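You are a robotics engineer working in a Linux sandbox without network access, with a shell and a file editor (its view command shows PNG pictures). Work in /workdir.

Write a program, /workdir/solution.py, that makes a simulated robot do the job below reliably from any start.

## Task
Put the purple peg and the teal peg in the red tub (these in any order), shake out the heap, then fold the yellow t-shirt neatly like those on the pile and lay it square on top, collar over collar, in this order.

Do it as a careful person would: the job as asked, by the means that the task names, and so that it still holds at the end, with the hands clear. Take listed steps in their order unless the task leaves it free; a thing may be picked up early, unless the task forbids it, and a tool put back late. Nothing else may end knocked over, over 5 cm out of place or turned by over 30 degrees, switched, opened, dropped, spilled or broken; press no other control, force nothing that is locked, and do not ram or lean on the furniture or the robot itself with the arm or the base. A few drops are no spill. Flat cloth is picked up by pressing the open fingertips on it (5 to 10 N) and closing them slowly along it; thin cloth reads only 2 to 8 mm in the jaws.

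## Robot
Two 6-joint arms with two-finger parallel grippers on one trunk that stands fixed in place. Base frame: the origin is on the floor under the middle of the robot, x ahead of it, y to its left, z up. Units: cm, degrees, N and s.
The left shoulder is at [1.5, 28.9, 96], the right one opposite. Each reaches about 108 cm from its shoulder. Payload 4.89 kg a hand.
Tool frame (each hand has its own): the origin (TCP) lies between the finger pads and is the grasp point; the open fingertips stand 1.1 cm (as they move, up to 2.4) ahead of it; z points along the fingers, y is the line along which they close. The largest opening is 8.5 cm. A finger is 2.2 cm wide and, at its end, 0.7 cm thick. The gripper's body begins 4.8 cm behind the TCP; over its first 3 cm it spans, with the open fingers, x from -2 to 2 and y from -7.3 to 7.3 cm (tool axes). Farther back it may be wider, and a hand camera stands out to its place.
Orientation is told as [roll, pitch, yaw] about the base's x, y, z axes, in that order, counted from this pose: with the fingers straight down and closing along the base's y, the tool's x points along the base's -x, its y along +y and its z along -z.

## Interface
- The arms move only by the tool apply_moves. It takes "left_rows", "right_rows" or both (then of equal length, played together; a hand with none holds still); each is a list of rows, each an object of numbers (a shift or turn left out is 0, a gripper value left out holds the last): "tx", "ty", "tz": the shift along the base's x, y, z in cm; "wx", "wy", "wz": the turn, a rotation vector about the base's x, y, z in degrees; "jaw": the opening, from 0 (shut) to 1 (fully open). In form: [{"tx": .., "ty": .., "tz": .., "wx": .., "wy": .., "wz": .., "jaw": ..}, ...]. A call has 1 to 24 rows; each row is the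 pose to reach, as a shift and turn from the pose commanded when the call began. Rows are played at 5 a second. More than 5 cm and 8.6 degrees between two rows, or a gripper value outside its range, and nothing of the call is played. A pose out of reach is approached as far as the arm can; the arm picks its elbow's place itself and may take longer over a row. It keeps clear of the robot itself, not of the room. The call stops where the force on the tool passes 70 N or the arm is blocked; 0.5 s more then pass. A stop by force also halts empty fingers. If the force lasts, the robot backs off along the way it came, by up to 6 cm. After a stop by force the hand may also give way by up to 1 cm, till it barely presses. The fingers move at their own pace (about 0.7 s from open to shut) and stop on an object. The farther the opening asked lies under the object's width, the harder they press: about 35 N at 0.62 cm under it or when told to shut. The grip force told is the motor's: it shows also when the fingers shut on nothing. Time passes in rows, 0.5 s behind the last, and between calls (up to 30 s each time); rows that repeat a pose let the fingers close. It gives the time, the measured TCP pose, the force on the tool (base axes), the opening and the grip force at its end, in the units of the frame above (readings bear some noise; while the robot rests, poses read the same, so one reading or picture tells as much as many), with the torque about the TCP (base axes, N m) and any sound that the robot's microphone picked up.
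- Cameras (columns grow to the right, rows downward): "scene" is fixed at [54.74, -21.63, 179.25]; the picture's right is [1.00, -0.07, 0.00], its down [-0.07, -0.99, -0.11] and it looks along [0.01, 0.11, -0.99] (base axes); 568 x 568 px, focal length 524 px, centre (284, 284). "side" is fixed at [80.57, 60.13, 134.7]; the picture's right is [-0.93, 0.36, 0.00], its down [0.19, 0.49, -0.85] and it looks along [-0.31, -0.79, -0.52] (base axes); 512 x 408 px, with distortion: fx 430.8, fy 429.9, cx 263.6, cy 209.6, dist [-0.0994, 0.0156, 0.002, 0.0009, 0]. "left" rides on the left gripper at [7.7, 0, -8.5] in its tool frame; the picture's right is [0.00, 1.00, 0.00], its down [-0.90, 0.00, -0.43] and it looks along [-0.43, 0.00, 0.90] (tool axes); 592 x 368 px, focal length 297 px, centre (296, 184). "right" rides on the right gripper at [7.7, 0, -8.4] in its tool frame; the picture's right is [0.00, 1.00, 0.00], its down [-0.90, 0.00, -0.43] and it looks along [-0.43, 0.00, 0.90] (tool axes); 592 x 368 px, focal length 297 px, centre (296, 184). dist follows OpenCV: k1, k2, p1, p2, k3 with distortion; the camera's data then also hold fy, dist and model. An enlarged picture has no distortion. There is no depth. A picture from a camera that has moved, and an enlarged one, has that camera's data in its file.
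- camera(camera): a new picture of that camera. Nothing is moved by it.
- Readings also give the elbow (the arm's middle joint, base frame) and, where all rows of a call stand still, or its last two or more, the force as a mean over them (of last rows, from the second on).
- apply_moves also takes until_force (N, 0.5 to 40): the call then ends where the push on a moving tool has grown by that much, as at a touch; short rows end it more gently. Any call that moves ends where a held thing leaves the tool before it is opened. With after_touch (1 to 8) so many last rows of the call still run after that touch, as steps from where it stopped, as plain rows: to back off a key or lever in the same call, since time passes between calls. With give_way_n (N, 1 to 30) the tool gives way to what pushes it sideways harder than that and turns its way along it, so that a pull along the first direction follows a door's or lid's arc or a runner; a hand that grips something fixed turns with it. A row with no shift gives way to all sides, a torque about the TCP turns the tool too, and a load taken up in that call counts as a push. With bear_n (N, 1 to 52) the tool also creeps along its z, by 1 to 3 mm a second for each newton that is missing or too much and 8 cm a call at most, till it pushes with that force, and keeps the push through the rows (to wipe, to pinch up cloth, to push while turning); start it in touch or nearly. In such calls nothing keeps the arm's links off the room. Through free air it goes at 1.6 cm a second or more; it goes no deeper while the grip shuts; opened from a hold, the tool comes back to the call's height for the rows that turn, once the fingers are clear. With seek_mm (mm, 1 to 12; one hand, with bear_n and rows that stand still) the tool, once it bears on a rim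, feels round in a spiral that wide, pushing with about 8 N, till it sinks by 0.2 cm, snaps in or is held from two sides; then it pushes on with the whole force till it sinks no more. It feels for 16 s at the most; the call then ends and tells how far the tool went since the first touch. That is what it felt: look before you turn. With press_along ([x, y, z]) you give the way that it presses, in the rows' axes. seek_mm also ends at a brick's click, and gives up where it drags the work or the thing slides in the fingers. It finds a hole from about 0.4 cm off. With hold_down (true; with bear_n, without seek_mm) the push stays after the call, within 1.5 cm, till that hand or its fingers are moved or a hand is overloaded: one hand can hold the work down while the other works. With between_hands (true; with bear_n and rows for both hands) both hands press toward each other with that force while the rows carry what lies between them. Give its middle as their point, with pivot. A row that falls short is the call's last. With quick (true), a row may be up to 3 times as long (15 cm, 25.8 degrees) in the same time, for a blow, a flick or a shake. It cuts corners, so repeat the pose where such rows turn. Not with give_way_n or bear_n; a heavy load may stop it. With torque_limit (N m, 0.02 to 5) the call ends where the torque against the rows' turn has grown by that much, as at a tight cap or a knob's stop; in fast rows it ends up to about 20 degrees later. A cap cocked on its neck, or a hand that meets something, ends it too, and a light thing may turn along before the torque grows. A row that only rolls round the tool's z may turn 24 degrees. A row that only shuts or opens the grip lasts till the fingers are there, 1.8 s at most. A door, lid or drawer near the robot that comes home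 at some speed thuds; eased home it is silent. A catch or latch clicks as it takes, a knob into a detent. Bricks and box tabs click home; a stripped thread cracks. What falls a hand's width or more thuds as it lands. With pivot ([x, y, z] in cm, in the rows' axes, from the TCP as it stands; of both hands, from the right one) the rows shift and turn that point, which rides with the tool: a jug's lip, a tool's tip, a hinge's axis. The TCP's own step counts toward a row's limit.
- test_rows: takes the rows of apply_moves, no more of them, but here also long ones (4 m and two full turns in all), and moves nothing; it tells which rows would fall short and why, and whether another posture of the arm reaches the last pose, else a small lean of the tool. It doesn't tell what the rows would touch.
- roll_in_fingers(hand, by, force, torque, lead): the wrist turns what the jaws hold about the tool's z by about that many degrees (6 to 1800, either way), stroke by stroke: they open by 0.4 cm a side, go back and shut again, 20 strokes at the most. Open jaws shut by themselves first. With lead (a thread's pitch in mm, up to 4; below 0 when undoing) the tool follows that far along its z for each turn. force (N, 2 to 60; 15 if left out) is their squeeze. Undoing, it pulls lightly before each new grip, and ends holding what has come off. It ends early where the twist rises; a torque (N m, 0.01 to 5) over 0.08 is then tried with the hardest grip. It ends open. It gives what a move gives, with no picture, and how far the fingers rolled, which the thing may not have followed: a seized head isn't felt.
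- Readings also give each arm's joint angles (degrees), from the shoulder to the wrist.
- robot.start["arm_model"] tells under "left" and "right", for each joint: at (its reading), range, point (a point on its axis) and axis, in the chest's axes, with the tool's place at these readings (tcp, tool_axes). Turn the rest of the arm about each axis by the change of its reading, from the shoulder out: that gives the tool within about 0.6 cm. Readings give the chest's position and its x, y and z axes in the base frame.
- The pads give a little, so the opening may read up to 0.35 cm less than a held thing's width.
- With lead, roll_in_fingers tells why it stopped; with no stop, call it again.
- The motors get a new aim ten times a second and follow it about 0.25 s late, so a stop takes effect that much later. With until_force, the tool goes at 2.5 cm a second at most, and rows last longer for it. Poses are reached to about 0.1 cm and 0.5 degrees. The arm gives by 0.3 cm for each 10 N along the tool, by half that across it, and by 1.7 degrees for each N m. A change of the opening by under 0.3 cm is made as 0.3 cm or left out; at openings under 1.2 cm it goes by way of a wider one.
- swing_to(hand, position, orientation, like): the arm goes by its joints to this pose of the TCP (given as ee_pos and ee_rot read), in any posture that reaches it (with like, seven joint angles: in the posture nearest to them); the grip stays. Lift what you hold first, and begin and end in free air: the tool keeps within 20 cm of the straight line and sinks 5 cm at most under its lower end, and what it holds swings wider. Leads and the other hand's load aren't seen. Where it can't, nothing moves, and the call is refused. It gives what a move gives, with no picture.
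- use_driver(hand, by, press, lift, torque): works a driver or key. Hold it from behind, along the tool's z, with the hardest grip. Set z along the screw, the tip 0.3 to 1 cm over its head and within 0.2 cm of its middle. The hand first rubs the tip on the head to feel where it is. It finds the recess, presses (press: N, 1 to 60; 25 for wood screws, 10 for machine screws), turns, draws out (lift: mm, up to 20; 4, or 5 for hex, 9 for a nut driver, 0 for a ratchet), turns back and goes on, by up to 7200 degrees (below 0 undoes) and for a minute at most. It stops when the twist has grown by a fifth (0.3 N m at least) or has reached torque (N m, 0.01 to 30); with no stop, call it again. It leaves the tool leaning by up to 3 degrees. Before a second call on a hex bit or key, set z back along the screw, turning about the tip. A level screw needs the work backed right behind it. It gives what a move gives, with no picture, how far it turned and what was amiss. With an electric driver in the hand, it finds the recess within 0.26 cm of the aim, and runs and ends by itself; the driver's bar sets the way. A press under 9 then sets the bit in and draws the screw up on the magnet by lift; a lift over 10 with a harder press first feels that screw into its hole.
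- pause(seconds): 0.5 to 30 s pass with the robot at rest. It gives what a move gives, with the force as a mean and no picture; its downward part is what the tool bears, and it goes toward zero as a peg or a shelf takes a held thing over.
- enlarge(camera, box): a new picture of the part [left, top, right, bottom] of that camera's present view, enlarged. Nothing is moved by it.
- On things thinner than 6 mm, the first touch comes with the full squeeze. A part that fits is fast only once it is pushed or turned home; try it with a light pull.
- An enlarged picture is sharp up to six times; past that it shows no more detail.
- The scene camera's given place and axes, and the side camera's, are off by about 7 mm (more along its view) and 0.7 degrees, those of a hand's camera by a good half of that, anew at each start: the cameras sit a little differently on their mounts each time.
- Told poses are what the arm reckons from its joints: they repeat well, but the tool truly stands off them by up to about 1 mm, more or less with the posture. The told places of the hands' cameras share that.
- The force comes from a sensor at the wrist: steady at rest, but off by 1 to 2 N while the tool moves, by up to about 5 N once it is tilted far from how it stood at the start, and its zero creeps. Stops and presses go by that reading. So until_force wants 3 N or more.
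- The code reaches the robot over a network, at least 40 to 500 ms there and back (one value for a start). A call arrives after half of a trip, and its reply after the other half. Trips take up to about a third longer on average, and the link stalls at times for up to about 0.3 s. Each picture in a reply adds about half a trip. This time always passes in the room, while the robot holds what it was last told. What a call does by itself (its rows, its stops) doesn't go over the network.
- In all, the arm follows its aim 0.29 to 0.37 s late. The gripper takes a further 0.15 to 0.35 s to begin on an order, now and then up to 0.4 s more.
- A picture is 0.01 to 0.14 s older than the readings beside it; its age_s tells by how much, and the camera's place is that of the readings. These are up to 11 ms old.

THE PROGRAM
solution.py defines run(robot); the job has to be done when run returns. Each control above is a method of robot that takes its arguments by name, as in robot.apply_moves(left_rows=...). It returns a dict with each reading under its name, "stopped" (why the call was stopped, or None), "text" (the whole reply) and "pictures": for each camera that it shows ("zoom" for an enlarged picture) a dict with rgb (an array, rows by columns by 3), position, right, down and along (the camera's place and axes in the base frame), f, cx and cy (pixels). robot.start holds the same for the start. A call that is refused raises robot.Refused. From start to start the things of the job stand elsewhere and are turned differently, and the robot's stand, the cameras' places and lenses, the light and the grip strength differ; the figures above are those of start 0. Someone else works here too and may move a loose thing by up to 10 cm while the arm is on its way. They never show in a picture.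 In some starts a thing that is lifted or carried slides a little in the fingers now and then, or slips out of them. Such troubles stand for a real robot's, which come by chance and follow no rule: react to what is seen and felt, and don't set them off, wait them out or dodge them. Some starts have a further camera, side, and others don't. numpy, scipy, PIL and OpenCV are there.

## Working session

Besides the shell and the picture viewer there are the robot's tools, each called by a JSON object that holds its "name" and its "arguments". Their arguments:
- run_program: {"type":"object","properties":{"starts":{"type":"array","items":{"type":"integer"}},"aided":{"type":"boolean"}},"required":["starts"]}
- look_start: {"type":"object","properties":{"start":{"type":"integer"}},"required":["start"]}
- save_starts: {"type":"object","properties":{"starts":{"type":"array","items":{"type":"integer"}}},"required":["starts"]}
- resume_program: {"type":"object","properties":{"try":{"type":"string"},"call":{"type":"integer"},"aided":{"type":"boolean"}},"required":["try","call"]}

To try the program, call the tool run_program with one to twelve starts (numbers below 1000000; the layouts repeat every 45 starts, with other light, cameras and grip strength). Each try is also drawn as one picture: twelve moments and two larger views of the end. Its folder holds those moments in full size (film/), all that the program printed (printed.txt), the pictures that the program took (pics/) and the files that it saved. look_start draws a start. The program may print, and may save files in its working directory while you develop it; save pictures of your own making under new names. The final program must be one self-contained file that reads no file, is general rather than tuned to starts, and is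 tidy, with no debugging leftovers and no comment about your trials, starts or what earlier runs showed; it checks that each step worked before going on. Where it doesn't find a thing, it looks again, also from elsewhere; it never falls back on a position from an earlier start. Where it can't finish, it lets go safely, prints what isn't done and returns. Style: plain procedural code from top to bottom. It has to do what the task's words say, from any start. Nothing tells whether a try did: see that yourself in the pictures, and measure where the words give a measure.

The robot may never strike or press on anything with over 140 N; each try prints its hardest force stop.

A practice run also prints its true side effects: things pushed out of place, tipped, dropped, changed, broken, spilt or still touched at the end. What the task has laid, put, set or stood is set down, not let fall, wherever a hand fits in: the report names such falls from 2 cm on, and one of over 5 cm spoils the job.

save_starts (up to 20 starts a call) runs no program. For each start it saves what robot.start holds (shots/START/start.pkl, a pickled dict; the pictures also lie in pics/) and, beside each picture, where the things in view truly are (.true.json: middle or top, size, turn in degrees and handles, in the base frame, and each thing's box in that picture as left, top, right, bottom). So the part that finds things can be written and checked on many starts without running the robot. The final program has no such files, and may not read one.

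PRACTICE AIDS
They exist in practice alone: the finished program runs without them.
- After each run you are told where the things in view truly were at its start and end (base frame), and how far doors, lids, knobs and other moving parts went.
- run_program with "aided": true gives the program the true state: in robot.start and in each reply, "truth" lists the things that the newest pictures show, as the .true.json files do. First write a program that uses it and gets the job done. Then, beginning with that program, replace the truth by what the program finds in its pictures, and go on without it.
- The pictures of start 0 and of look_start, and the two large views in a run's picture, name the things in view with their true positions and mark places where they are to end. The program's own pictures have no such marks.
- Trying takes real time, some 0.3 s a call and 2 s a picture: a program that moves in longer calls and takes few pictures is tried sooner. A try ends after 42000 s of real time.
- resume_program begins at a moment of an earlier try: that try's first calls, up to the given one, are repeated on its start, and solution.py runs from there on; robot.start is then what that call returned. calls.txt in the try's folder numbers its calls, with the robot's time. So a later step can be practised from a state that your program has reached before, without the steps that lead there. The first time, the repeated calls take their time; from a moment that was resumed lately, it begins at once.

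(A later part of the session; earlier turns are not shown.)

```bash
cd /workdir && wc -l solution.py && python3 -c "import ast;ast.parse(open('solution.py').read())" && grep -n "#dev\|open(\|pickle" solution.py | head; ls runs | tail -5
```

```text
1467 solution.py
022_start569
022_start570
022_start572
022_start573
022_start574
```

{"name": "run_program", "arguments": {"starts": [618,596,35,36,37,38,39,40,41,42,43,44]}}

```text
start 618: the program ran to its end; ended at 338 s after 169 calls; force stops 0; side effects: none; picture: runs/023_start618/film.png
truly, at the start (base frame, cm): purple peg middle [74.9, -24.6, 74.8], turned -46.0 degrees; red tub top [52.1, 4.5, 74.4], turned 106.0 degrees; teal peg middle [89.0, -27.2, 74.8], turned 12.0 degrees; yellow t-shirt middle [85.3, -2.3, 77.2], its own corners (two of the hem, then the upper outer ends) [[90.5, 3.6, 74.1], [86.1, -2.1, 74.1], [74.9, 1.2, 74.1], [94.6, -3.8, 74.1]], the middle of its top edge [77.8, -6.6, 74.5], 21% lying open; red tub middle [52.1, 4.5, 75.5], turned -74.0 degrees; small washing basket middle [77.8, 28.4, 78.2], turned -120.0 degrees
truly, at the end (base frame, cm): purple peg middle [53.6, 3.0, 75.2], turned -81.0 degrees; red tub top [51.7, 4.4, 74.4], turned 107.0 degrees; teal peg middle [49.3, 5.7, 75.2], turned -74.0 degrees; yellow t-shirt middle [106.7, -43.9, 79.6], its own corners (two of the hem, then the upper outer ends) [[113.3, -35.8, 78.4], [113.6, -43.4, 79.6], [116.6, -48.7, 79.3], [112.4, -42.8, 79.0]], the middle of its top edge [116.7, -36.8, 78.3], 28% lying open; folded blue t-shirt middle [108.0, -42.9, 77.1], turned -66.0 degrees; folded green t-shirt middle [108.4, -42.0, 75.0], turned -68.0 degrees

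start 596: the program ran to its end; ended at 314 s after 143 calls; force stops 0; side effects: none; picture: runs/023_start596/film.png
truly, at the start (base frame, cm): purple peg middle [77.9, -20.0, 74.8], turned -48.0 degrees; red tub top [51.4, 14.1, 74.4], turned 129.0 degrees; teal peg middle [89.1, -23.2, 74.8], turned 39.0 degrees; yellow t-shirt middle [85.3, 4.8, 77.2], its own corners (two of the hem, then the upper outer ends) [[90.5, 10.7, 74.1], [86.1, 5.0, 74.1], [74.9, 8.2, 74.1], [94.6, 3.2, 74.1]], the middle of its top edge [77.8, 0.4, 74.5], 21% lying open; small washing basket middle [79.6, 37.5, 78.2], turned -146.0 degrees; red tub middle [51.4, 14.1, 75.5], turned -51.0 degrees
truly, at the end (base frame, cm): purple peg middle [54.1, 14.1, 75.2], turned -54.0 degrees; red tub top [51.5, 14.2, 74.4], turned 129.0 degrees; teal peg middle [49.3, 14.9, 75.2], turned -50.0 degrees; yellow t-shirt middle [106.7, -30.5, 79.5], its own corners (two of the hem, then the upper outer ends) [[111.5, -21.7, 78.3], [114.3, -26.5, 79.0], [107.5, -26.3, 80.3], [113.4, -30.8, 79.0]], the middle of its top edge [114.9, -22.6, 78.3], 26% lying open; folded blue t-shirt middle [109.9, -31.9, 77.1], turned -54.0 degrees; folded green t-shirt middle [110.8, -31.4, 75.0], turned -57.0 degrees
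Not done: lay it square on the pile (an edge of the shirt lies 3.9 cm off the pile's).

start 35: the program ran to its end; ended at 362 s after 144 calls; force stops 0; side effects: none; picture: runs/023_start35/film.png
truly, at the start (base frame, cm): purple peg middle [70.5, -21.7, 74.8], turned 79.0 degrees; red tub top [45.6, 7.3, 74.4], turned 122.0 degrees; teal peg middle [85.3, -29.3, 74.8], turned -41.0 degrees; yellow t-shirt middle [80.9, 3.0, 77.2], its own corners (two of the hem, then the upper outer ends) [[75.6, -2.9, 74.1], [80.1, 2.8, 74.1], [91.3, -0.5, 74.1], [71.6, 4.5, 74.1]], the middle of its top edge [88.4, 7.3, 74.5], 20% lying open; small washing basket middle [72.8, 33.5, 78.2], turned -148.0 degrees; red tub middle [45.6, 7.3, 75.5], turned -58.0 degrees
truly, at the end (base frame, cm): purple peg middle [48.0, 6.9, 75.2], turned -62.0 degrees; red tub top [45.6, 7.3, 74.4], turned 122.0 degrees; teal peg middle [43.3, 8.4, 75.2], turned -58.0 degrees; yellow t-shirt middle [106.1, -40.8, 79.6], its own corners (two of the hem, then the upper outer ends) [[111.8, -31.6, 78.5], [113.1, -37.1, 79.0], [113.7, -39.9, 79.6], [109.0, -39.8, 78.9]], the middle of its top edge [115.0, -34.4, 77.6], 24% lying open; folded blue t-shirt middle [105.3, -40.8, 77.1], turned -54.0 degrees; folded green t-shirt middle [106.2, -40.4, 75.0], turned -56.0 degrees; small washing basket middle [72.8, 33.5, 78.2], turned -148.0 degrees

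start 36: the program ran to its end; ended at 157 s after 118 calls; force stops 0; side effects: none; picture: runs/023_start36/film.png
truly, at the start (base frame, cm): purple peg middle [69.0, -26.1, 74.8], turned -28.0 degrees; red tub top [45.9, -0.7, 74.4], turned 146.0 degrees; teal peg middle [81.3, -34.5, 74.8], turned -108.0 degrees; yellow t-shirt middle [78.2, -2.3, 77.2], its own corners (two of the hem, then the upper outer ends) [[83.5, 3.6, 74.1], [79.0, -2.1, 74.1], [67.8, 1.2, 74.1], [87.5, -3.8, 74.1]], the middle of its top edge [70.7, -6.6, 74.5], 21% lying open; red tub middle [45.9, -0.7, 75.5], turned -34.0 degrees; small washing basket middle [71.5, 29.9, 78.2], turned -149.0 degrees
truly, at the end (base frame, cm): purple peg middle [47.9, -0.6, 75.2], turned -34.0 degrees; red tub top [45.9, -0.7, 74.4], turned 146.0 degrees; teal peg middle [68.1, -4.8, 75.9], turned 174.0 degrees; yellow t-shirt middle [78.3, -2.4, 76.9], its own corners (two of the hem, then the upper outer ends) [[83.5, 3.6, 74.1], [79.0, -2.1, 74.1], [67.8, 1.1, 74.1], [87.5, -3.8, 74.1]], the middle of its top edge [70.5, -6.6, 74.5], 20% lying open
Not done: put the pegs in the tub, shake out the heap, fold the t-shirt, lay it square on the pile (the teal peg was not found).

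start 37: the program ran to its end; ended at 339 s after 131 calls; force stops 0; side effects: none; picture: runs/023_start37/film.png
truly, at the start (base frame, cm): purple peg middle [68.8, -26.5, 74.8], turned -61.0 degrees; red tub top [50.1, 3.3, 74.4], turned 156.0 degrees; teal peg middle [85.9, -34.6, 74.8], turned -144.0 degrees; yellow t-shirt middle [80.9, -4.1, 77.2], its own corners (two of the hem, then the upper outer ends) [[75.6, -10.0, 74.1], [80.1, -4.3, 74.1], [91.3, -7.5, 74.1], [71.6, -2.5, 74.1]], the middle of its top edge [88.4, 0.3, 74.5], 20% lying open; red tub middle [50.1, 3.3, 75.5], turned -24.0 degrees; small washing basket middle [73.2, 28.9, 78.2], turned -143.0 degrees
truly, at the end (base frame, cm): purple peg middle [52.5, 4.5, 75.2], turned -26.0 degrees; red tub top [50.2, 3.4, 74.4], turned 157.0 degrees; teal peg middle [47.9, 3.0, 75.2], turned 156.0 degrees; yellow t-shirt middle [107.2, -42.0, 79.5], its own corners (two of the hem, then the upper outer ends) [[112.5, -33.5, 78.5], [114.4, -41.3, 79.0], [111.1, -40.5, 79.2], [107.5, -36.4, 79.9]], the middle of its top edge [116.7, -35.8, 77.1], 26% lying open; folded blue t-shirt middle [107.0, -42.5, 77.1], turned -56.0 degrees; folded green t-shirt middle [107.9, -42.0, 75.0], turned -58.0 degrees; small washing basket middle [73.2, 28.9, 78.2], turned -143.0 degrees

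start 38: the program ran to its end; ended at 243 s after 112 calls; force stops 0; side effects: none; picture: runs/023_start38/film.png
truly, at the start (base frame, cm): purple peg middle [67.5, -21.9, 74.8], turned -22.0 degrees; red tub top [45.3, 0.3, 74.4], turned 152.0 degrees; teal peg middle [82.1, -31.5, 74.8], turned -166.0 degrees; yellow t-shirt middle [78.2, -2.3, 77.2], its own corners (two of the hem, then the upper outer ends) [[83.5, 3.6, 74.1], [79.0, -2.1, 74.1], [67.8, 1.2, 74.1], [87.5, -3.8, 74.1]], the middle of its top edge [70.7, -6.6, 74.5], 21% lying open; red tub middle [45.3, 0.3, 75.5], turned -28.0 degrees; small washing basket middle [70.8, 31.9, 78.2], turned -145.0 degrees
truly, at the end (base frame, cm): purple peg middle [47.3, 1.0, 75.2], turned -31.0 degrees; red tub top [45.0, 0.2, 74.4], turned 153.0 degrees; teal peg middle [42.7, 0.0, 75.2], turned 152.0 degrees; yellow t-shirt middle [80.0, -4.6, 74.9], its own corners (two of the hem, then the upper outer ends) [[59.6, -3.6, 74.9], [58.6, -1.9, 76.6], [89.8, -8.2, 75.0], [91.5, -0.4, 76.0]], the middle of its top edge [99.8, -5.2, 74.2], 48% lying open
Not done: fold the t-shirt, lay it square on the pile (the hem would not fold up).

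start 39: the program ran to its end; ended at 311 s after 152 calls; force stops 0; side effects: none; picture: runs/023_start39/film.png
truly, at the start (base frame, cm): purple peg middle [67.9, -23.0, 74.8], turned 123.0 degrees; red tub top [43.1, 5.4, 74.4], turned 123.0 degrees; teal peg middle [81.4, -25.7, 74.8], turned -164.0 degrees; yellow t-shirt middle [78.2, -2.3, 77.2], its own corners (two of the hem, then the upper outer ends) [[83.5, 3.6, 74.1], [79.0, -2.1, 74.1], [67.8, 1.2, 74.1], [87.5, -3.8, 74.1]], the middle of its top edge [70.7, -6.6, 74.5], 21% lying open; red tub middle [43.1, 5.4, 75.5], turned -57.0 degrees; small washing basket middle [69.8, 33.1, 78.2], turned -140.0 degrees
truly, at the end (base frame, cm): purple peg middle [44.9, 5.1, 75.2], turned 117.0 degrees; red tub top [42.8, 5.2, 74.4], turned 124.0 degrees; teal peg middle [40.1, 5.8, 75.2], turned 125.0 degrees; yellow t-shirt middle [98.8, -43.0, 79.7], its own corners (two of the hem, then the upper outer ends) [[107.9, -34.7, 79.5], [108.2, -39.2, 78.8], [103.2, -47.0, 79.5], [100.2, -45.5, 79.5]], the middle of its top edge [108.5, -38.7, 79.8], 25% lying open; folded blue t-shirt middle [99.4, -42.1, 77.1], turned -61.0 degrees; folded green t-shirt middle [100.0, -41.4, 75.0], turned -63.0 degrees; small washing basket middle [69.8, 33.1, 78.2], turned -140.0 degrees

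start 40: the program ran to its end; ended at 298 s after 135 calls; force stops 0; side effects: none; picture: runs/023_start40/film.png
truly, at the start (base frame, cm): purple peg middle [75.1, -29.0, 74.8], turned -15.0 degrees; red tub top [45.5, 0.7, 74.4], turned 155.0 degrees; teal peg middle [82.7, -32.2, 74.8], turned -133.0 degrees; yellow t-shirt middle [81.8, -5.8, 77.2], its own corners (two of the hem, then the upper outer ends) [[87.0, 0.1, 74.1], [82.5, -5.6, 74.1], [71.3, -2.4, 74.1], [91.1, -7.4, 74.1]], the middle of its top edge [74.2, -10.2, 74.5], 21% lying open; small washing basket middle [70.6, 26.7, 78.2], turned -136.0 degrees; red tub middle [45.5, 0.7, 75.5], turned -25.0 degrees
truly, at the end (base frame, cm): purple peg middle [47.6, 1.3, 75.2], turned -30.0 degrees; red tub top [45.4, 0.6, 74.4], turned 155.0 degrees; teal peg middle [42.8, -0.1, 75.2], turned 155.0 degrees; yellow t-shirt middle [102.6, -49.0, 79.6], its own corners (two of the hem, then the upper outer ends) [[104.8, -40.9, 78.4], [107.3, -43.2, 78.6], [101.2, -44.5, 80.2], [106.7, -48.3, 80.2]], the middle of its top edge [111.3, -39.5, 78.2], 28% lying open; folded blue t-shirt middle [103.3, -48.0, 77.1], turned -39.0 degrees; folded green t-shirt middle [103.5, -46.5, 75.0], turned -41.0 degrees; small washing basket middle [70.6, 26.7, 78.2], turned -136.0 degrees

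start 41: the program ran to its end; ended at 287 s after 140 calls; force stops 0; side effects: none; picture: runs/023_start41/film.png
truly, at the start (base frame, cm): purple peg middle [69.1, -25.8, 74.8], turned -101.0 degrees; red tub top [46.1, 8.1, 74.4], turned 143.0 degrees; teal peg middle [81.6, -24.2, 74.8], turned -170.0 degrees; yellow t-shirt middle [78.2, -2.3, 77.2], its own corners (two of the hem, then the upper outer ends) [[83.5, 3.6, 74.1], [79.0, -2.1, 74.1], [67.8, 1.2, 74.1], [87.5, -3.8, 74.1]], the middle of its top edge [70.7, -6.6, 74.5], 21% lying open; red tub middle [46.1, 8.1, 75.5], turned -37.0 degrees; small washing basket middle [71.9, 32.8, 78.2], turned -148.0 degrees
truly, at the end (base frame, cm): purple peg middle [48.4, 8.4, 75.2], turned 138.0 degrees; red tub top [46.0, 8.0, 74.4], turned 143.0 degrees; teal peg middle [43.6, 7.9, 75.2], turned 144.0 degrees; yellow t-shirt middle [101.5, -44.3, 79.5], its own corners (two of the hem, then the upper outer ends) [[110.4, -35.7, 78.1], [109.8, -43.6, 79.0], [102.4, -37.9, 81.0], [105.1, -46.1, 80.1]], the middle of its top edge [109.2, -35.6, 79.9], 27% lying open; folded blue t-shirt middle [101.7, -44.2, 77.1], turned -60.0 degrees; folded green t-shirt middle [102.3, -43.5, 75.0], turned -63.0 degrees; small washing basket middle [71.9, 32.8, 78.2], turned -148.0 degrees

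start 42: the program ran to its end; ended at 284 s after 130 calls; force stops 0; side effects: none; picture: runs/023_start42/film.png
truly, at the start (base frame, cm): purple peg middle [65.7, -29.4, 74.8], turned -43.0 degrees; red tub top [44.7, -3.0, 74.4], turned 152.0 degrees; teal peg middle [82.0, -38.8, 74.8], turned 4.0 degrees; yellow t-shirt middle [78.2, -9.4, 77.2], its own corners (two of the hem, then the upper outer ends) [[83.5, -3.4, 74.1], [79.0, -9.2, 74.1], [67.8, -5.9, 74.1], [87.5, -10.9, 74.1]], the middle of its top edge [70.7, -13.7, 74.5], 21% lying open; small washing basket middle [70.0, 22.0, 78.2], turned -129.0 degrees; red tub middle [44.7, -3.0, 75.5], turned -28.0 degrees
truly, at the end (base frame, cm): purple peg middle [47.1, -2.1, 75.2], turned -30.0 degrees; red tub top [44.7, -3.0, 74.4], turned 153.0 degrees; teal peg middle [42.4, -3.4, 75.2], turned -26.0 degrees; yellow t-shirt middle [96.0, -49.5, 79.9], its own corners (two of the hem, then the upper outer ends) [[101.3, -40.3, 78.5], [101.2, -45.3, 78.9], [96.0, -43.4, 79.9], [102.4, -49.9, 79.7]], the middle of its top edge [102.0, -40.0, 78.4], 24% lying open; folded blue t-shirt middle [96.4, -49.0, 77.1], turned -40.0 degrees; folded green t-shirt middle [96.7, -47.6, 75.0], turned -43.0 degrees; small washing basket middle [70.0, 22.0, 78.2], turned -129.0 degrees
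truly, parts that move: teal gift box right side turns from 90 (shut) to 0 (open) degrees: 0 at the start, 0 to 0 on the way, 0 at the end; teal gift box right back ear turns from 90 (shut) to 0 (open) degrees: 0 at the start, 0 to 0 on the way, 0 at the end; teal gift box right front ear turns from 90 (shut) to 0 (open) degrees: -0 at the start, -0 to -0 on the way, -0 at the end; teal gift box right lid wing turns from 90 (shut) to 0 (open) degrees: 0 at the start, 0 to 0 on the way, 0 at the end

start 43: the program ran to its end; ended at 303 s after 143 calls; force stops 0; side effects: none; picture: runs/023_start43/film.png
truly, at the start (base frame, cm): purple peg middle [64.9, -31.3, 74.8], turned -107.0 degrees; red tub top [44.1, -0.1, 74.4], turned 140.0 degrees; teal peg middle [74.8, -38.9, 74.8], turned 113.0 degrees; yellow t-shirt middle [71.2, -9.4, 77.2], its own corners (two of the hem, then the upper outer ends) [[76.4, -3.4, 74.1], [71.9, -9.2, 74.1], [60.7, -5.9, 74.1], [80.5, -10.9, 74.1]], the middle of its top edge [63.6, -13.7, 74.5], 21% lying open; small washing basket middle [64.1, 22.6, 78.2], turned -151.0 degrees; red tub middle [44.1, -0.1, 75.5], turned -40.0 degrees
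truly, at the end (base frame, cm): purple peg middle [46.8, 0.3, 75.2], turned 136.0 degrees; red tub top [44.2, 0.0, 74.4], turned 140.0 degrees; teal peg middle [41.8, 0.2, 75.2], turned 140.0 degrees; yellow t-shirt middle [93.5, -50.3, 79.6], its own corners (two of the hem, then the upper outer ends) [[100.0, -42.6, 78.3], [101.8, -48.3, 78.9], [96.1, -45.5, 79.5], [100.4, -52.5, 79.7]], the middle of its top edge [102.6, -42.9, 78.0], 26% lying open; folded blue t-shirt middle [93.6, -50.1, 77.1], turned -55.0 degrees; folded green t-shirt middle [94.5, -49.6, 75.0], turned -58.0 degrees; small washing basket middle [64.1, 22.6, 78.2], turned -151.0 degrees

start 44: the program ran to its end; ended at 379 s after 141 calls; force stops 0; side effects: none; picture: runs/023_start44/film.png
truly, at the start (base frame, cm): purple peg middle [68.9, -33.4, 74.8], turned 74.0 degrees; red tub top [49.0, -4.7, 74.4], turned 167.0 degrees; teal peg middle [84.1, -41.8, 74.8], turned 12.0 degrees; yellow t-shirt middle [80.9, -11.1, 77.2], its own corners (two of the hem, then the upper outer ends) [[75.6, -17.1, 74.1], [80.1, -11.3, 74.1], [91.3, -14.6, 74.1], [71.6, -9.6, 74.1]], the middle of its top edge [88.4, -6.8, 74.5], 20% lying open; small washing basket middle [68.0, 19.3, 78.2], turned -135.0 degrees; red tub middle [49.0, -4.7, 75.5], turned -13.0 degrees
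truly, at the end (base frame, cm): purple peg middle [50.1, -3.4, 75.2], turned -17.0 degrees; red tub top [48.0, -4.7, 74.4], turned 167.0 degrees; teal peg middle [45.8, -5.8, 75.2], turned -13.0 degrees; yellow t-shirt middle [106.3, -55.5, 79.6], its own corners (two of the hem, then the upper outer ends) [[109.5, -46.1, 78.8], [112.7, -50.8, 79.1], [106.8, -52.8, 80.6], [106.5, -51.9, 79.1]], the middle of its top edge [114.6, -47.9, 78.3], 26% lying open; folded blue t-shirt middle [106.8, -55.3, 77.1], turned -48.0 degrees; folded green t-shirt middle [107.6, -54.5, 75.0], turned -51.0 degrees; small washing basket middle [68.0, 19.3, 78.2], turned -135.0 degrees
```

```bash
cd /workdir && ls runs | grep 023 && for s in 618 596 35 36 37 38 39 40 41 42 43 44; do echo "== $s"; cat runs/023_start$s/printed.txt; ls runs/023_start$s/pics | wc -l; done
```

```text
023_start35
023_start36
023_start37
023_start38
023_start39
023_start40
023_start41
023_start42
023_start43
023_start44
023_start596
023_start618
== 618
94
== 596
Not done: lay it square on the pile (an edge of the shirt lies 3.9 cm off the pile's).
78
== 35
80
== 36
Not done: put the pegs in the tub, shake out the heap, fold the t-shirt, lay it square on the pile (the teal peg was not found).
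124
== 37
74
== 38
Not done: fold the t-shirt, lay it square on the pile (the hem would not fold up).
68
== 39
84
== 40
78
== 41
78
== 42
74
== 43
80
== 44
78
```

View /workdir/runs/023_start36/film.png

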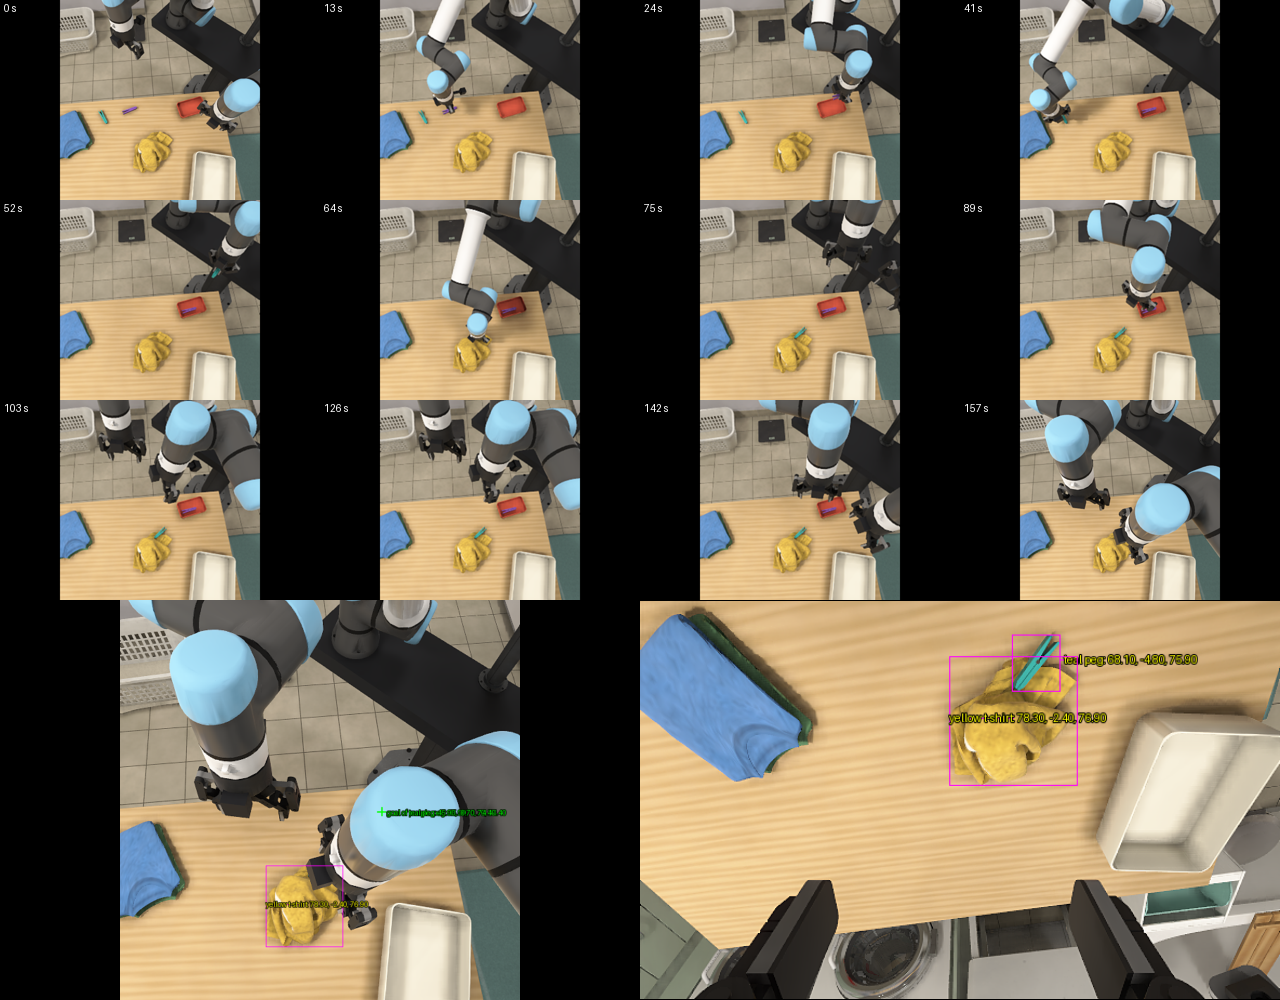

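View /workdir/runs/023_start38/film.png

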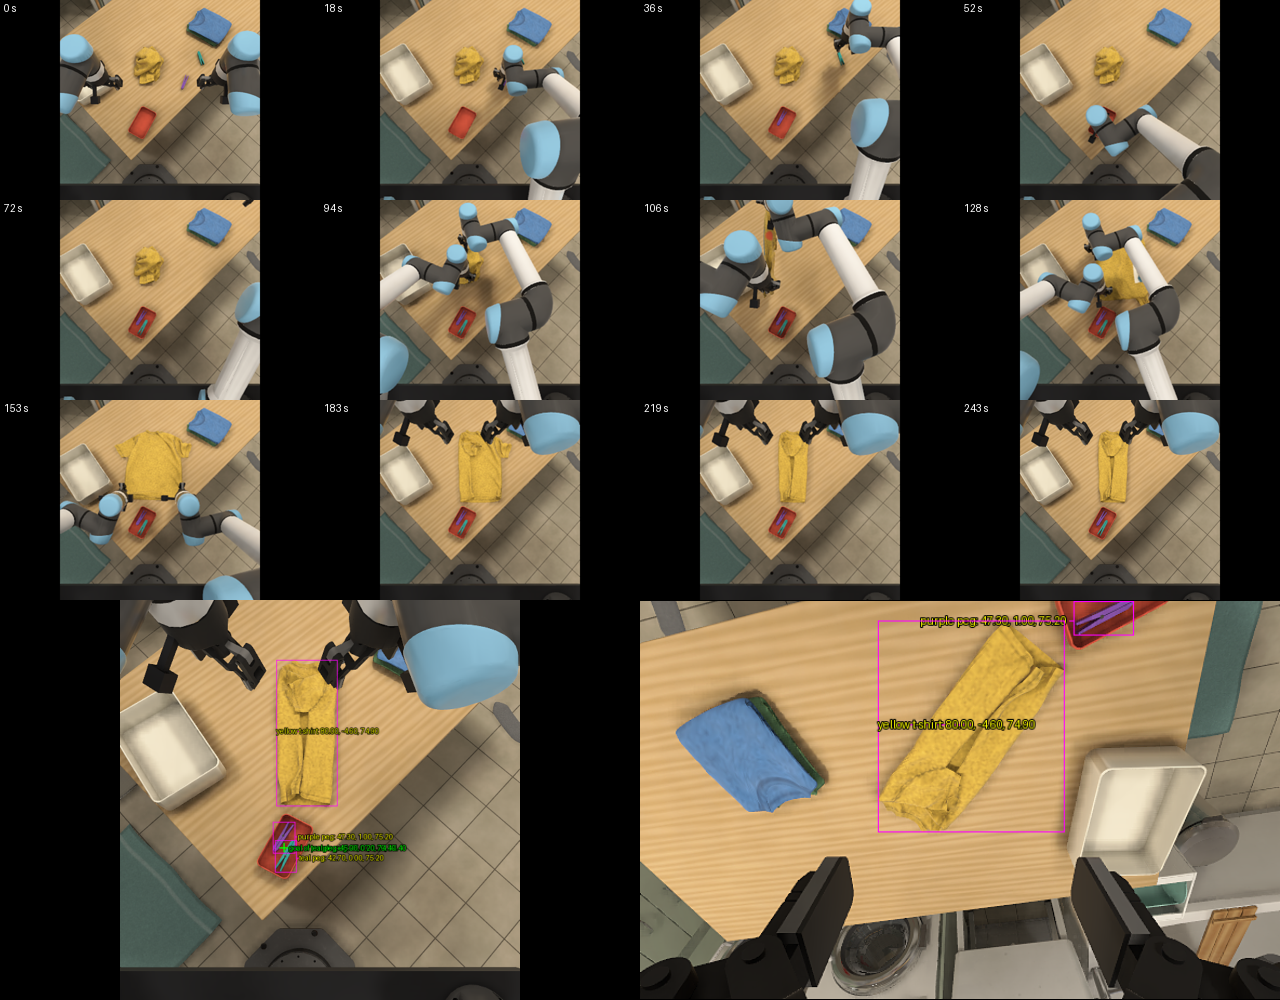

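```bash
cd /workdir && cat src/p/1_head.py src/p/2_arm.py
```

```text
"""Put two pegs in a tub, then shake out a t-shirt, fold it and lay it on a pile.

Units are cm, degrees and N, in the robot's base frame. The pose of a hand is the
vector [x, y, z, yaw, lean_x, lean_y, opening]: where its shut fingertips are, its
roll about the fingers, which way and how far the fingers lean from straight down,
and the gap between the jaws.
"""
import cv2
import numpy as np
from scipy import ndimage
from scipy.spatial.transform import Rotation

HANDS = ("left", "right")
SIDE = {"left": 1, "right": -1}
FULL_OPENING = 8.5
FINGER_LENGTH = 2.4          # from the TCP to the shut fingertips
FINGERS_DOWN = np.diag([-1.0, 1.0, -1.0])

# The arms: the foot of each, the link lengths, and how far the wrist may be from the foot.
ARM_FOOT = {"left": np.array([6.0, 42.0, 96.0]), "right": np.array([6.0, -42.0, 96.0])}
UPPER_ARM, FOREARM, WRIST_OFFSET, WRIST_LINK, TOOL_LENGTH = 42.5, 39.2, 13.4, 10.0, 26.6
MAX_STRETCH = 80.4
MAX_ROLL = 165.0
MAX_REACH = 105.5            # of the fingertips, near the table

# Balls that cover an arm. Each row: the share of the upper arm and of the forearm, then cm
# inward, along the wrist link, and along the tool's z, x and y, and last the radius.
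BALLS = np.array(
    [[share, 0, 13.8, 0, 0, 0, 0, 9.5] for share in (0.5, 0.75, 1)]
    + [[1, 0, 1, 0, 0, 0, 0, 9.0]]
    + [[1, share, 1, 0, 0, 0, 0, 5.5] for share in (0.25, 0.45, 0.65, 0.85)]
    + [[1, 1, inward, 0, 0, 0, 0, 4.5] for inward in (-1, 6)]
    + [[1, 1, 13.4, link, 0, 0, 0, 5.7] for link in (-3, 1, 5)]
    + [[1, 1, 13.4, 10, along, 0, 0, 4.5] for along in (-3, 0.5, 4, 8, 12, 15.5)]
    + [[1, 1, 13.4, 10, 15.7, 7.7, 0, 3.3]]
    + [[1, 1, 13.4, 10, 18.8, 0, jaw, 2.7] for jaw in (-1, 1)]
    + [[1, 1, 13.4, 10, 24.4, 0, jaw, 1.0] for jaw in (-0.75, 0.75)])
LOW_BALLS = slice(6, None)   # those that can come near the table

# The map of the table top, indexed by x and y.
CELL = 0.25
MAP_CORNER = np.array([20.0, -85.0])
MAP = np.stack(np.meshgrid(np.arange(480), np.arange(600), indexing="ij"), -1) * CELL + MAP_CORNER

CRUISE = 15.0                # height over the table at which empty hands cross it
RIM_HEIGHT = 8.5             # of the tall things on the table
RIM_MARGIN = 0.5             # how far a rim may stand out beyond where it is seen
ELBOW_ROOM = 5.5             # how far a pinching hand wants to be from a rim
HELD_WIDTH = 0.08            # shut jaws that read more than this hold something
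THICKEST_CLOTH = 1.9         # and cloth reads less than this

# Pinching cloth.
HEAP_OPENING = 5.5           # of the jaws, for a heap
EDGE_OPENING = 4.2           # for a flat edge
FOLD_OPENING = 5.0           # for the thick edge of a folded shirt
EDGE_CLEARANCE = 1.5         # how far outside a cloth's edge the outer finger comes down
EDGE_BITE = EDGE_OPENING - EDGE_CLEARANCE
EDGE_FOLLOW = 0.7            # the share of a finger's stroke by which the hand follows it inward

# Shaking out.
SLEEVE_DROP = 28.0           # how far the shirt hangs down from its sleeves
HEM_DROP = 39.5              # and from its hem
SWING_REACH = 36.0           # how far past the hem's place the hands swing

# Folding.
FOLD_ARCH = 0.8              # the height of a carried edge's way, as a share of half its span
FOLD_LEAN = 12.0             # of the hands as they lay an edge down
WIDTH_MARGIN = -0.3          # what is added to the pile's width to space the folds, which spread
LENGTH_MARGIN = 0.4          # and to its length
TAPER = 1.5                  # how much farther in each side is folded at the hem than at the collar
FOLD_CREEPS = (0.45, -0.25)  # how far the left and the right fold creep in past their lines
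COLLAR_SHIFT = 1.3           # turning the shirt shears its layers; the folds are set off to the left
HEM_SHIFT = 1.0              # by this much at the collar and at the hem, so that they end up centred

# Turning the folded shirt front up.
STICKING_OUT = 3.3           # a corner that lies this far outside its place is tucked in first
LAY_DRAG = 3.0               # how far it is drawn along the table as it is laid down
LAY_LEAN = 15.0              # of the hands as they do so
FLIP_ANGLES = (125, 130, 135, 140, 145)  # directions for its collar then, the best first

# Drawing it onto the pile.
CORNER_PITCH = 32.0          # the lean of the hand as it pinches the corner
DRAG_PITCH = 16.0            # and as it draws
DRAG_REACH = 108.8           # of the fingertips, above the pile
DRAG_LIFT = 10.5             # how high over the pile the corner is carried
DRAG_DESCENT = 1.6           # the slope at which it comes down
DRAG_CENTRE = 2.5            # how far toward the collar from the shirt's middle its friction acts
DRAG_SPREAD = 8.0            # the mean distance of the friction from there
LOOK_DISTANCE = 17.0         # how far before the goal the trailing shirt is looked at
LAST_LEG = np.array([0.85, 0.65, 0.45, 0.33, 0.22, 0.11, 0])  # the shares of that distance left at each step
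HEADING_AIM = -3.5           # the trailing error at which it ends straight
TURN_PER_SWERVE = 3.9        # degrees that it turns for each cm by which the way is bent
SWERVES = (-1.5, 5.5)        # the most by which it is bent outward and inward
OVERSHOOT = np.array([1.4, 0.7])  # how far the shirt lags behind the hand: ahead, to the left
CRAMPED_SHIFT = np.array([1.1, 0])    # how the goal is moved where the way runs along the end of the arm's reach
ASKEW_SHIFT = np.array([0.6, -0.85])  # and for each cm of bend that there is no room for
MOST_ASKEW = 5.5             # the most of such cm that tugs can make up for
WIDEST_PULLS = (4.5, 3.6)    # how far beside the pile's middle the pull may pass, with reach to spare and without

# Squaring it up there.
TUG_EFFECT = np.array([[-0.58, 0.28, 0.8],    # of each cm of a tug back at the left corner, and of each cm outward:
                       [-0.17, 0.21, -3.1]])  # how far the shirt moves ahead and to the left, and how it turns
PLEAT_SLACK = 0.4            # how far a pinching hand draws back before the cloth follows
ERROR_WEIGHTS = np.array([1, 1, 0.2])  # of these three errors
LEAST_GAIN = 1.0             # in the sum of their squares, that is worth a tug
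USUAL_SKEW = 2.0             # of the sides of a shirt that lies square
PILE_ROUNDING = 0.9          # how far the pile's edges bulge beyond its top
COLLAR_STAND = 1.4           # how far a collar stands out beyond the shoulders
PILE_FOLLOW = 0.75           # where the pile's top shirt has slid, the share of that by which the aim follows it
MOST_TWIST = 25              # of that shirt
TOLERANCE = 2.5              # how far an edge may lie off the pile's

state = {}


class Mishap(Exception):
    """A step went wrong in a way that a new attempt may mend."""


class Missed(Mishap):
    """A pinch failed and left the shirt much as it lay."""


class GiveUp(Exception):
    """The job cannot be finished."""


# ---------------------------------------------------------------- plane geometry

def heading(angle):
    return np.array([np.cos(np.radians(angle)), np.sin(np.radians(angle))])


def angle_of(vector):
    return np.degrees(np.arctan2(vector[1], vector[0]))


def left_of(vector):
    return np.array([-vector[1], vector[0]])


def axes_of(axis):
    """The rows that turn (ahead, to the left) along this axis into x and y."""
    return np.array([axis, left_of(axis)])


def unit(vector):
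    return vector / (np.linalg.norm(vector, axis=-1, keepdims=True) + 1e-9)


def wrap(angle, period=360.0):
    return (angle + period / 2) % period - period / 2


def cells(mask):
    return MAP[mask]


def map_value(layer, points):
    index = np.rint((np.asarray(points)[..., :2] - MAP_CORNER) / CELL).astype(int)
    return layer[np.clip(index[..., 0], 0, layer.shape[0] - 1), np.clip(index[..., 1], 0, layer.shape[1] - 1)]


def farthest(points, direction):
    """The middle of the few points that lie farthest in this direction."""
    if not len(points):
        raise Mishap("the shirt does not lie as expected")
    along = points @ direction
    return points[along > along.max() - 0.35].mean(0)


def rectangle(points):
    """The smallest rectangle round the points: middle, long axis, length and width."""
    middle, (first, second), angle = cv2.minAreaRect(points.astype(np.float32))
    axis = heading(angle if first >= second else angle + 90)
    return {"middle": np.array(middle), "axis": axis, "length": max(first, second), "width": min(first, second)}


def outline(points, outward, stations):
    """How far the points reach outward at each station along the direction to its left."""
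    along, across = points @ outward, points @ left_of(outward)
    return np.array([along[abs(across - station) < 0.5].max(initial=-1e3) for station in stations])


def edge_line(points, outward, one_end, other_end):
    """The straight edge on the outward side, between two points: a point of it and its normal."""
    stations = np.linspace(one_end @ left_of(outward), other_end @ left_of(outward), 33)
    reach = outline(points, outward, stations)
    along = stations - stations[16]
    slope = np.median((reach[16:] - reach[:17]) / (along[16:] - along[:17]))
    offset = np.median(reach - slope * along)
    on_line = abs(reach - offset - slope * along) < 0.5
    if on_line.sum() > 12:
        slope, offset = np.polyfit(along[on_line], reach[on_line], 1)
    return offset * outward + stations[16] * left_of(outward), unit(outward - slope * left_of(outward))


# ---------------------------------------------------------------- the arms

def pose(place, height, yaw, lean=(0, 0), opening=0.0):
    """A pose at a height over the table."""
    return np.array([place[0], place[1], state["table"] + height, yaw, lean[0], lean[1], opening], float)


def shifted(start, by=(0, 0), up=0.0, opening=None):
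    moved = start + np.array([by[0], by[1], up, 0, 0, 0, 0])
    if opening is not None:
        moved[6] = opening
    return moved


def tool_axes(poses):
    zero = np.zeros(len(poses))
    lean = Rotation.from_rotvec(np.radians(np.column_stack([poses[:, 5], -poses[:, 4], zero])))
    roll = Rotation.from_rotvec(np.radians(np.column_stack([zero, zero, poses[:, 3]])))
    return (lean * roll).as_matrix() @ FINGERS_DOWN


def finger_shortening(opening):
    """How far the fingertips draw back as the jaws open."""
    return 5.7 - np.sqrt(5.7 ** 2 - (opening / 2 - 0.5) ** 2)


def turned_pose(tips, turn, near_yaw, opening):
    """The pose of a hand that is turned so from pointing straight down."""
    fingers = turn.apply([0, 0, -1])
    lean = unit(fingers[:2]) * np.degrees(np.arccos(np.clip(-fingers[2], -1, 1)))
    roll = Rotation.from_rotvec(np.radians([lean[1], -lean[0], 0])).inv() * turn
    return np.array([*tips, near_yaw + wrap(np.degrees(roll.as_rotvec()[2]) - near_yaw), *lean, opening])


def measured_pose(hand, near_yaw):
    reply = state["reply"]
    turn = Rotation.from_euler("xyz", reply[hand + "_ee_rot"], degrees=True)
    tips = reply[hand + "_ee_pos"] + turn.apply([0, 0, -FINGER_LENGTH])
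    return turned_pose(tips, turn, near_yaw, min(reply[hand + "_width"], FULL_OPENING))


def arm_balls(hand, poses):
    """For each pose: the middles of the balls that cover the arm, and by how many cm it is
    out of reach or too near the table and the things on it."""
    axes = tool_axes(poses)
    fingers = axes[:, :, 2]
    flange = poses[:, :3] - TOOL_LENGTH * fingers - ARM_FOOT[hand]
    distance = np.maximum(np.hypot(flange[:, 0], flange[:, 1]), WRIST_OFFSET)
    bearing = np.arctan2(flange[:, 1], flange[:, 0]) + SIDE[hand] * np.arcsin(WRIST_OFFSET / distance)
    normal = np.column_stack([-np.sin(bearing), np.cos(bearing), 0 * bearing])
    inward = -SIDE[hand] * normal
    link = unit(np.cross(fingers, normal))
    wrist = flange - WRIST_LINK * link - WRIST_OFFSET * inward
    stretch = np.linalg.norm(wrist, axis=1, keepdims=True)
    along = (UPPER_ARM ** 2 - FOREARM ** 2 + stretch ** 2) / (2 * stretch)
    elbow = unit(wrist) * along + np.cross(unit(wrist), normal) * np.sqrt(np.maximum(UPPER_ARM ** 2 - along ** 2, 0))
    knuckle = axes[:, :, 1] * (2.0 + 0.32 * poses[:, 6:])
    parts = np.stack([elbow, wrist - elbow, inward, link, fingers, axes[:, :, 0], knuckle], 1)
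    balls = ARM_FOOT[hand] + BALLS[:, :7] @ parts

    roll = np.arctan2((axes[:, :, 1] * link).sum(1), (axes[:, :, 1] * np.cross(link, fingers)).sum(1))
    strain = np.maximum(stretch[:, 0] - MAX_STRETCH, 0) * 3 + np.maximum(np.degrees(abs(roll)) - MAX_ROLL, 0)
    low = balls[:, LOW_BALLS]
    gap = np.full(low.shape[:2], 99.0)
    for height, distances in state["obstacles"]:
        above = np.maximum(low[..., 2] - state["table"] - height, 0)
        gap = np.minimum(gap, np.hypot(np.maximum(map_value(distances, low), 0), above))
    return balls, strain + np.maximum(BALLS[LOW_BALLS, 7] + 0.6 - gap, 0).max(1)


def reach_to(hand, places):
    return np.linalg.norm(places - ARM_FOOT[hand][:2], axis=-1)


def within_reach(hand, places, radius=MAX_REACH):
    """The places, drawn toward the arm's foot where they lie too far from it."""
    foot = ARM_FOOT[hand][:2]
    return foot + (places - foot) * np.minimum(radius / reach_to(hand, places), 1)[..., None]


def overlap(balls, other_balls):
    """By how many cm the two arms come too near each other."""
    gaps = np.linalg.norm(balls[:, :, None] - other_balls[:, None], axis=-1) - BALLS[:, 7, None] - BALLS[:, 7]
    return np.maximum(-gaps.min((1, 2)), 0)


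def choose(options):
    """From each hand's (poses, costs), the cheapest poses that are in reach and clear."""
    wanted = list(options)
    options = {hand: options.get(hand, (state[hand][None], np.zeros(1))) for hand in HANDS}
    balls, costs, strains, best = {}, {}, {}, {}
    for hand, (poses, cost) in options.items():
        balls[hand], strains[hand] = arm_balls(hand, poses)
        costs[hand] = cost + 40 * strains[hand]
        best[hand] = costs[hand].argmin()
    for weight in (0.3, 1, 4, 30):
        if not overlap(*[balls[hand][best[hand]][None] for hand in HANDS])[0]:
            break
        for hand, other in (HANDS, HANDS[::-1]):
            few = np.argsort(costs[hand])[:250]
            crowding = overlap(balls[hand][few], balls[other][best[other]][None])
            best[hand] = few[(costs[hand][few] + weight * crowding).argmin()]
    tight(options, balls, strains, best)  #dev
    return {hand: options[hand][0][best[hand]] for hand in wanted}


def leaning(wish, before=None):
    """Options for choose: the wished pose with any lean, the nearer the wish and the pose before the cheaper."""
    steps = np.arange(-70, 71, 5.0)
    poses = np.tile(wish, (len(steps) ** 2, 1))
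    poses[:, 4:6] += np.stack(np.meshgrid(steps, steps), -1).reshape(-1, 2)
    poses = poses[np.hypot(poses[:, 4], poses[:, 5]) <= 75]
    cost = ((poses[:, 4:6] - wish[4:6]) ** 2).sum(1) / 400
    if before is not None:
        cost += ((poses[:, 4:6] - before[4:6]) ** 2).sum(1) / 600
    return poses, cost


def pitched(place, height, yaws, opening, lean=(0, 0)):
    """Options for choose: poses with both fingertips at a height, the nearer the wished lean the cheaper."""
    poses = np.array([pose(place + 0.6 * np.sin(np.radians(2 * pitch)) * heading(yaw),
                           height + 1.1 * abs(np.sin(np.radians(pitch))), yaw, pitch * heading(yaw), opening)
                      for yaw in yaws for pitch in range(-44, 61, 4)])
    twist = (wrap(poses[:, 3] - yaws[0], 180) / 15) ** 2 + abs(poses[:, 3]) / 1e4
    return poses, ((poses[:, 4:6] - lean) ** 2).sum(1) / 400 + twist


def with_leans(wishes):
    """A run of wished poses, each given the lean that keeps it in reach and clear."""
    goals, before = [], state
    for wish in wishes:
        before = choose({hand: leaning(wish[hand], before.get(hand)) for hand in wish})
        goals.append(before)
    return goals


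def tcp_and_turn(poses):
    axes = tool_axes(poses)
    return poses[:, :3] - FINGER_LENGTH * axes[:, :, 2], Rotation.from_matrix(axes)


def rows_through(goals, pace=4.5):
    """Each hand's poses, one for each row, on straight legs through the goals."""
    now = {hand: state[hand] for hand in HANDS if any(hand in goal for goal in goals)}
    rows = {hand: [] for hand in now}
    for goal in goals:
        count = 1
        for hand in goal:
            places, turns = tcp_and_turn(np.linspace(now[hand], goal[hand], 9))
            step = np.linalg.norm(np.diff(places, axis=0), axis=1).max() / pace
            turn = np.degrees((turns[1:] * turns[:-1].inv()).magnitude()).max() / 8.2
            count = max(count, int(np.ceil(8 * max(step, turn))))
        for hand in now:
            leg = np.linspace(now[hand], goal.get(hand, now[hand]), count + 1)[1:]
            leg[:, 6] = leg[-1, 6]
            rows[hand] += list(leg)
            now[hand] = leg[-1]
    return {hand: np.array(poses) for hand, poses in rows.items()}


def play(rows, **options):
    """Plays the rows. Returns why they ended early, or None."""
    for first in range(0, len(next(iter(rows.values()))), 24):
        arguments = {}
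        for hand in rows:
            poses = np.vstack([state[hand], rows[hand][first:first + 24]])
            places, turns = tcp_and_turn(poses)
            steps = np.hstack([places[1:] - places[0], np.degrees((turns[1:] * turns[0].inv()).as_rotvec())])
            arguments[hand + "_rows"] = [dict(zip(("tx", "ty", "tz", "wx", "wy", "wz"), step)) for step in steps.tolist()]
            for row, was, opening in zip(arguments[hand + "_rows"], poses[:, 6], poses[1:, 6]):
                if opening != was:
                    row["jaw"] = float(opening / FULL_OPENING)
            state[hand] = poses[-1]
        reply = state["reply"] = state["robot"].apply_moves(**arguments, **options)
        brief(reply, len(poses) - 1, options)  #dev
        reached = {hand: measured_pose(hand, state[hand][3]) for hand in rows}
        trouble = reply["stopped"]
        if not trouble and any(np.linalg.norm(reached[hand][:3] - state[hand][:3]) > 1.5 for hand in rows):
            trouble = "a hand fell short of its goal"
        if trouble:
            for hand in rows:
                gripping = state[hand][6] < 1.4 and reached[hand][6] < 2.4
                state[hand] = shifted(reached[hand], opening=state[hand][6] if gripping else None)
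            return trouble
    return None


def move(*goals, pace=4.5):
    trouble = play(rows_through(goals, pace))
    if trouble:
        raise Mishap(trouble)


def tightness(rows):
    """The worst want of reach or room along the rows, in cm."""
    shapes = [arm_balls(hand, rows.get(hand, state[hand][None])) for hand in HANDS]
    return (overlap(shapes[0][0], shapes[1][0]) + shapes[0][1] + shapes[1][1]).max()


def parked(hand):
    return np.array([52, 36 * SIDE[hand], state["table"] + 38, 0, 0, 0, state[hand][6]])


def raised(poses):
    """The poses lifted to the height at which hands cross the table."""
    return choose({hand: leaning(shifted(low, up=max(state["table"] + CRUISE - low[2], 0))) for hand, low in poses.items()})


def travel(goal):
    """Takes hands up, across the table and down to the goal, by a way that keeps the arms apart."""
    start, above = raised({hand: state[hand] for hand in goal}), raised(goal)
    ways = [[above]]
    for hand in goal:
        aside = shifted(start[hand], (0, 12 * SIDE[hand]))
        ways += [[{hand: above[hand]}, above], [{hand: aside}, above], [{**above, hand: parked(hand)}, above]]
    ways.append([{hand: parked(hand) for hand in goal}, above])
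    ways = [distinct([start, *way, goal]) for way in ways]
    if ways[0]:
        move(*min(ways, key=lambda way: round(tightness(rows_through(way)), 1) + 0.01 * len(way)))


def distinct(goals):
    """The goals without those that change nothing."""
    now, kept = {hand: state[hand] for hand in HANDS}, []
    for goal in goals:
        if any(abs(goal[hand] - now[hand]).max() > 0.01 for hand in goal):
            kept.append(goal)
            now.update(goal)
    return kept


def feel(above, depth):
    """Lowers the shut right hand from a pose until it touches. Returns the height of what it touched."""
    travel({"left": parked("left"), "right": above})
    if not play(rows_through([{"right": shifted(above, up=-depth)}], 2.0), until_force=4):
        raise GiveUp("nothing was felt where a top was seen")
    touched = state["right"][2] - 0.7 * np.sin(np.radians(np.hypot(*above[4:6])))
    move({"right": above})
    return touched


def holds(hand):
    return state[hand][6] < 1.4 and state["reply"][hand + "_width"] > HELD_WIDTH


def hold_cloth(hands):
    return all(holds(hand) and state["reply"][hand + "_width"] < THICKEST_CLOTH for hand in hands)


def check_grip(hands):
    if not hold_cloth(hands):
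        raise Mishap("the cloth slipped out of the fingers")
```

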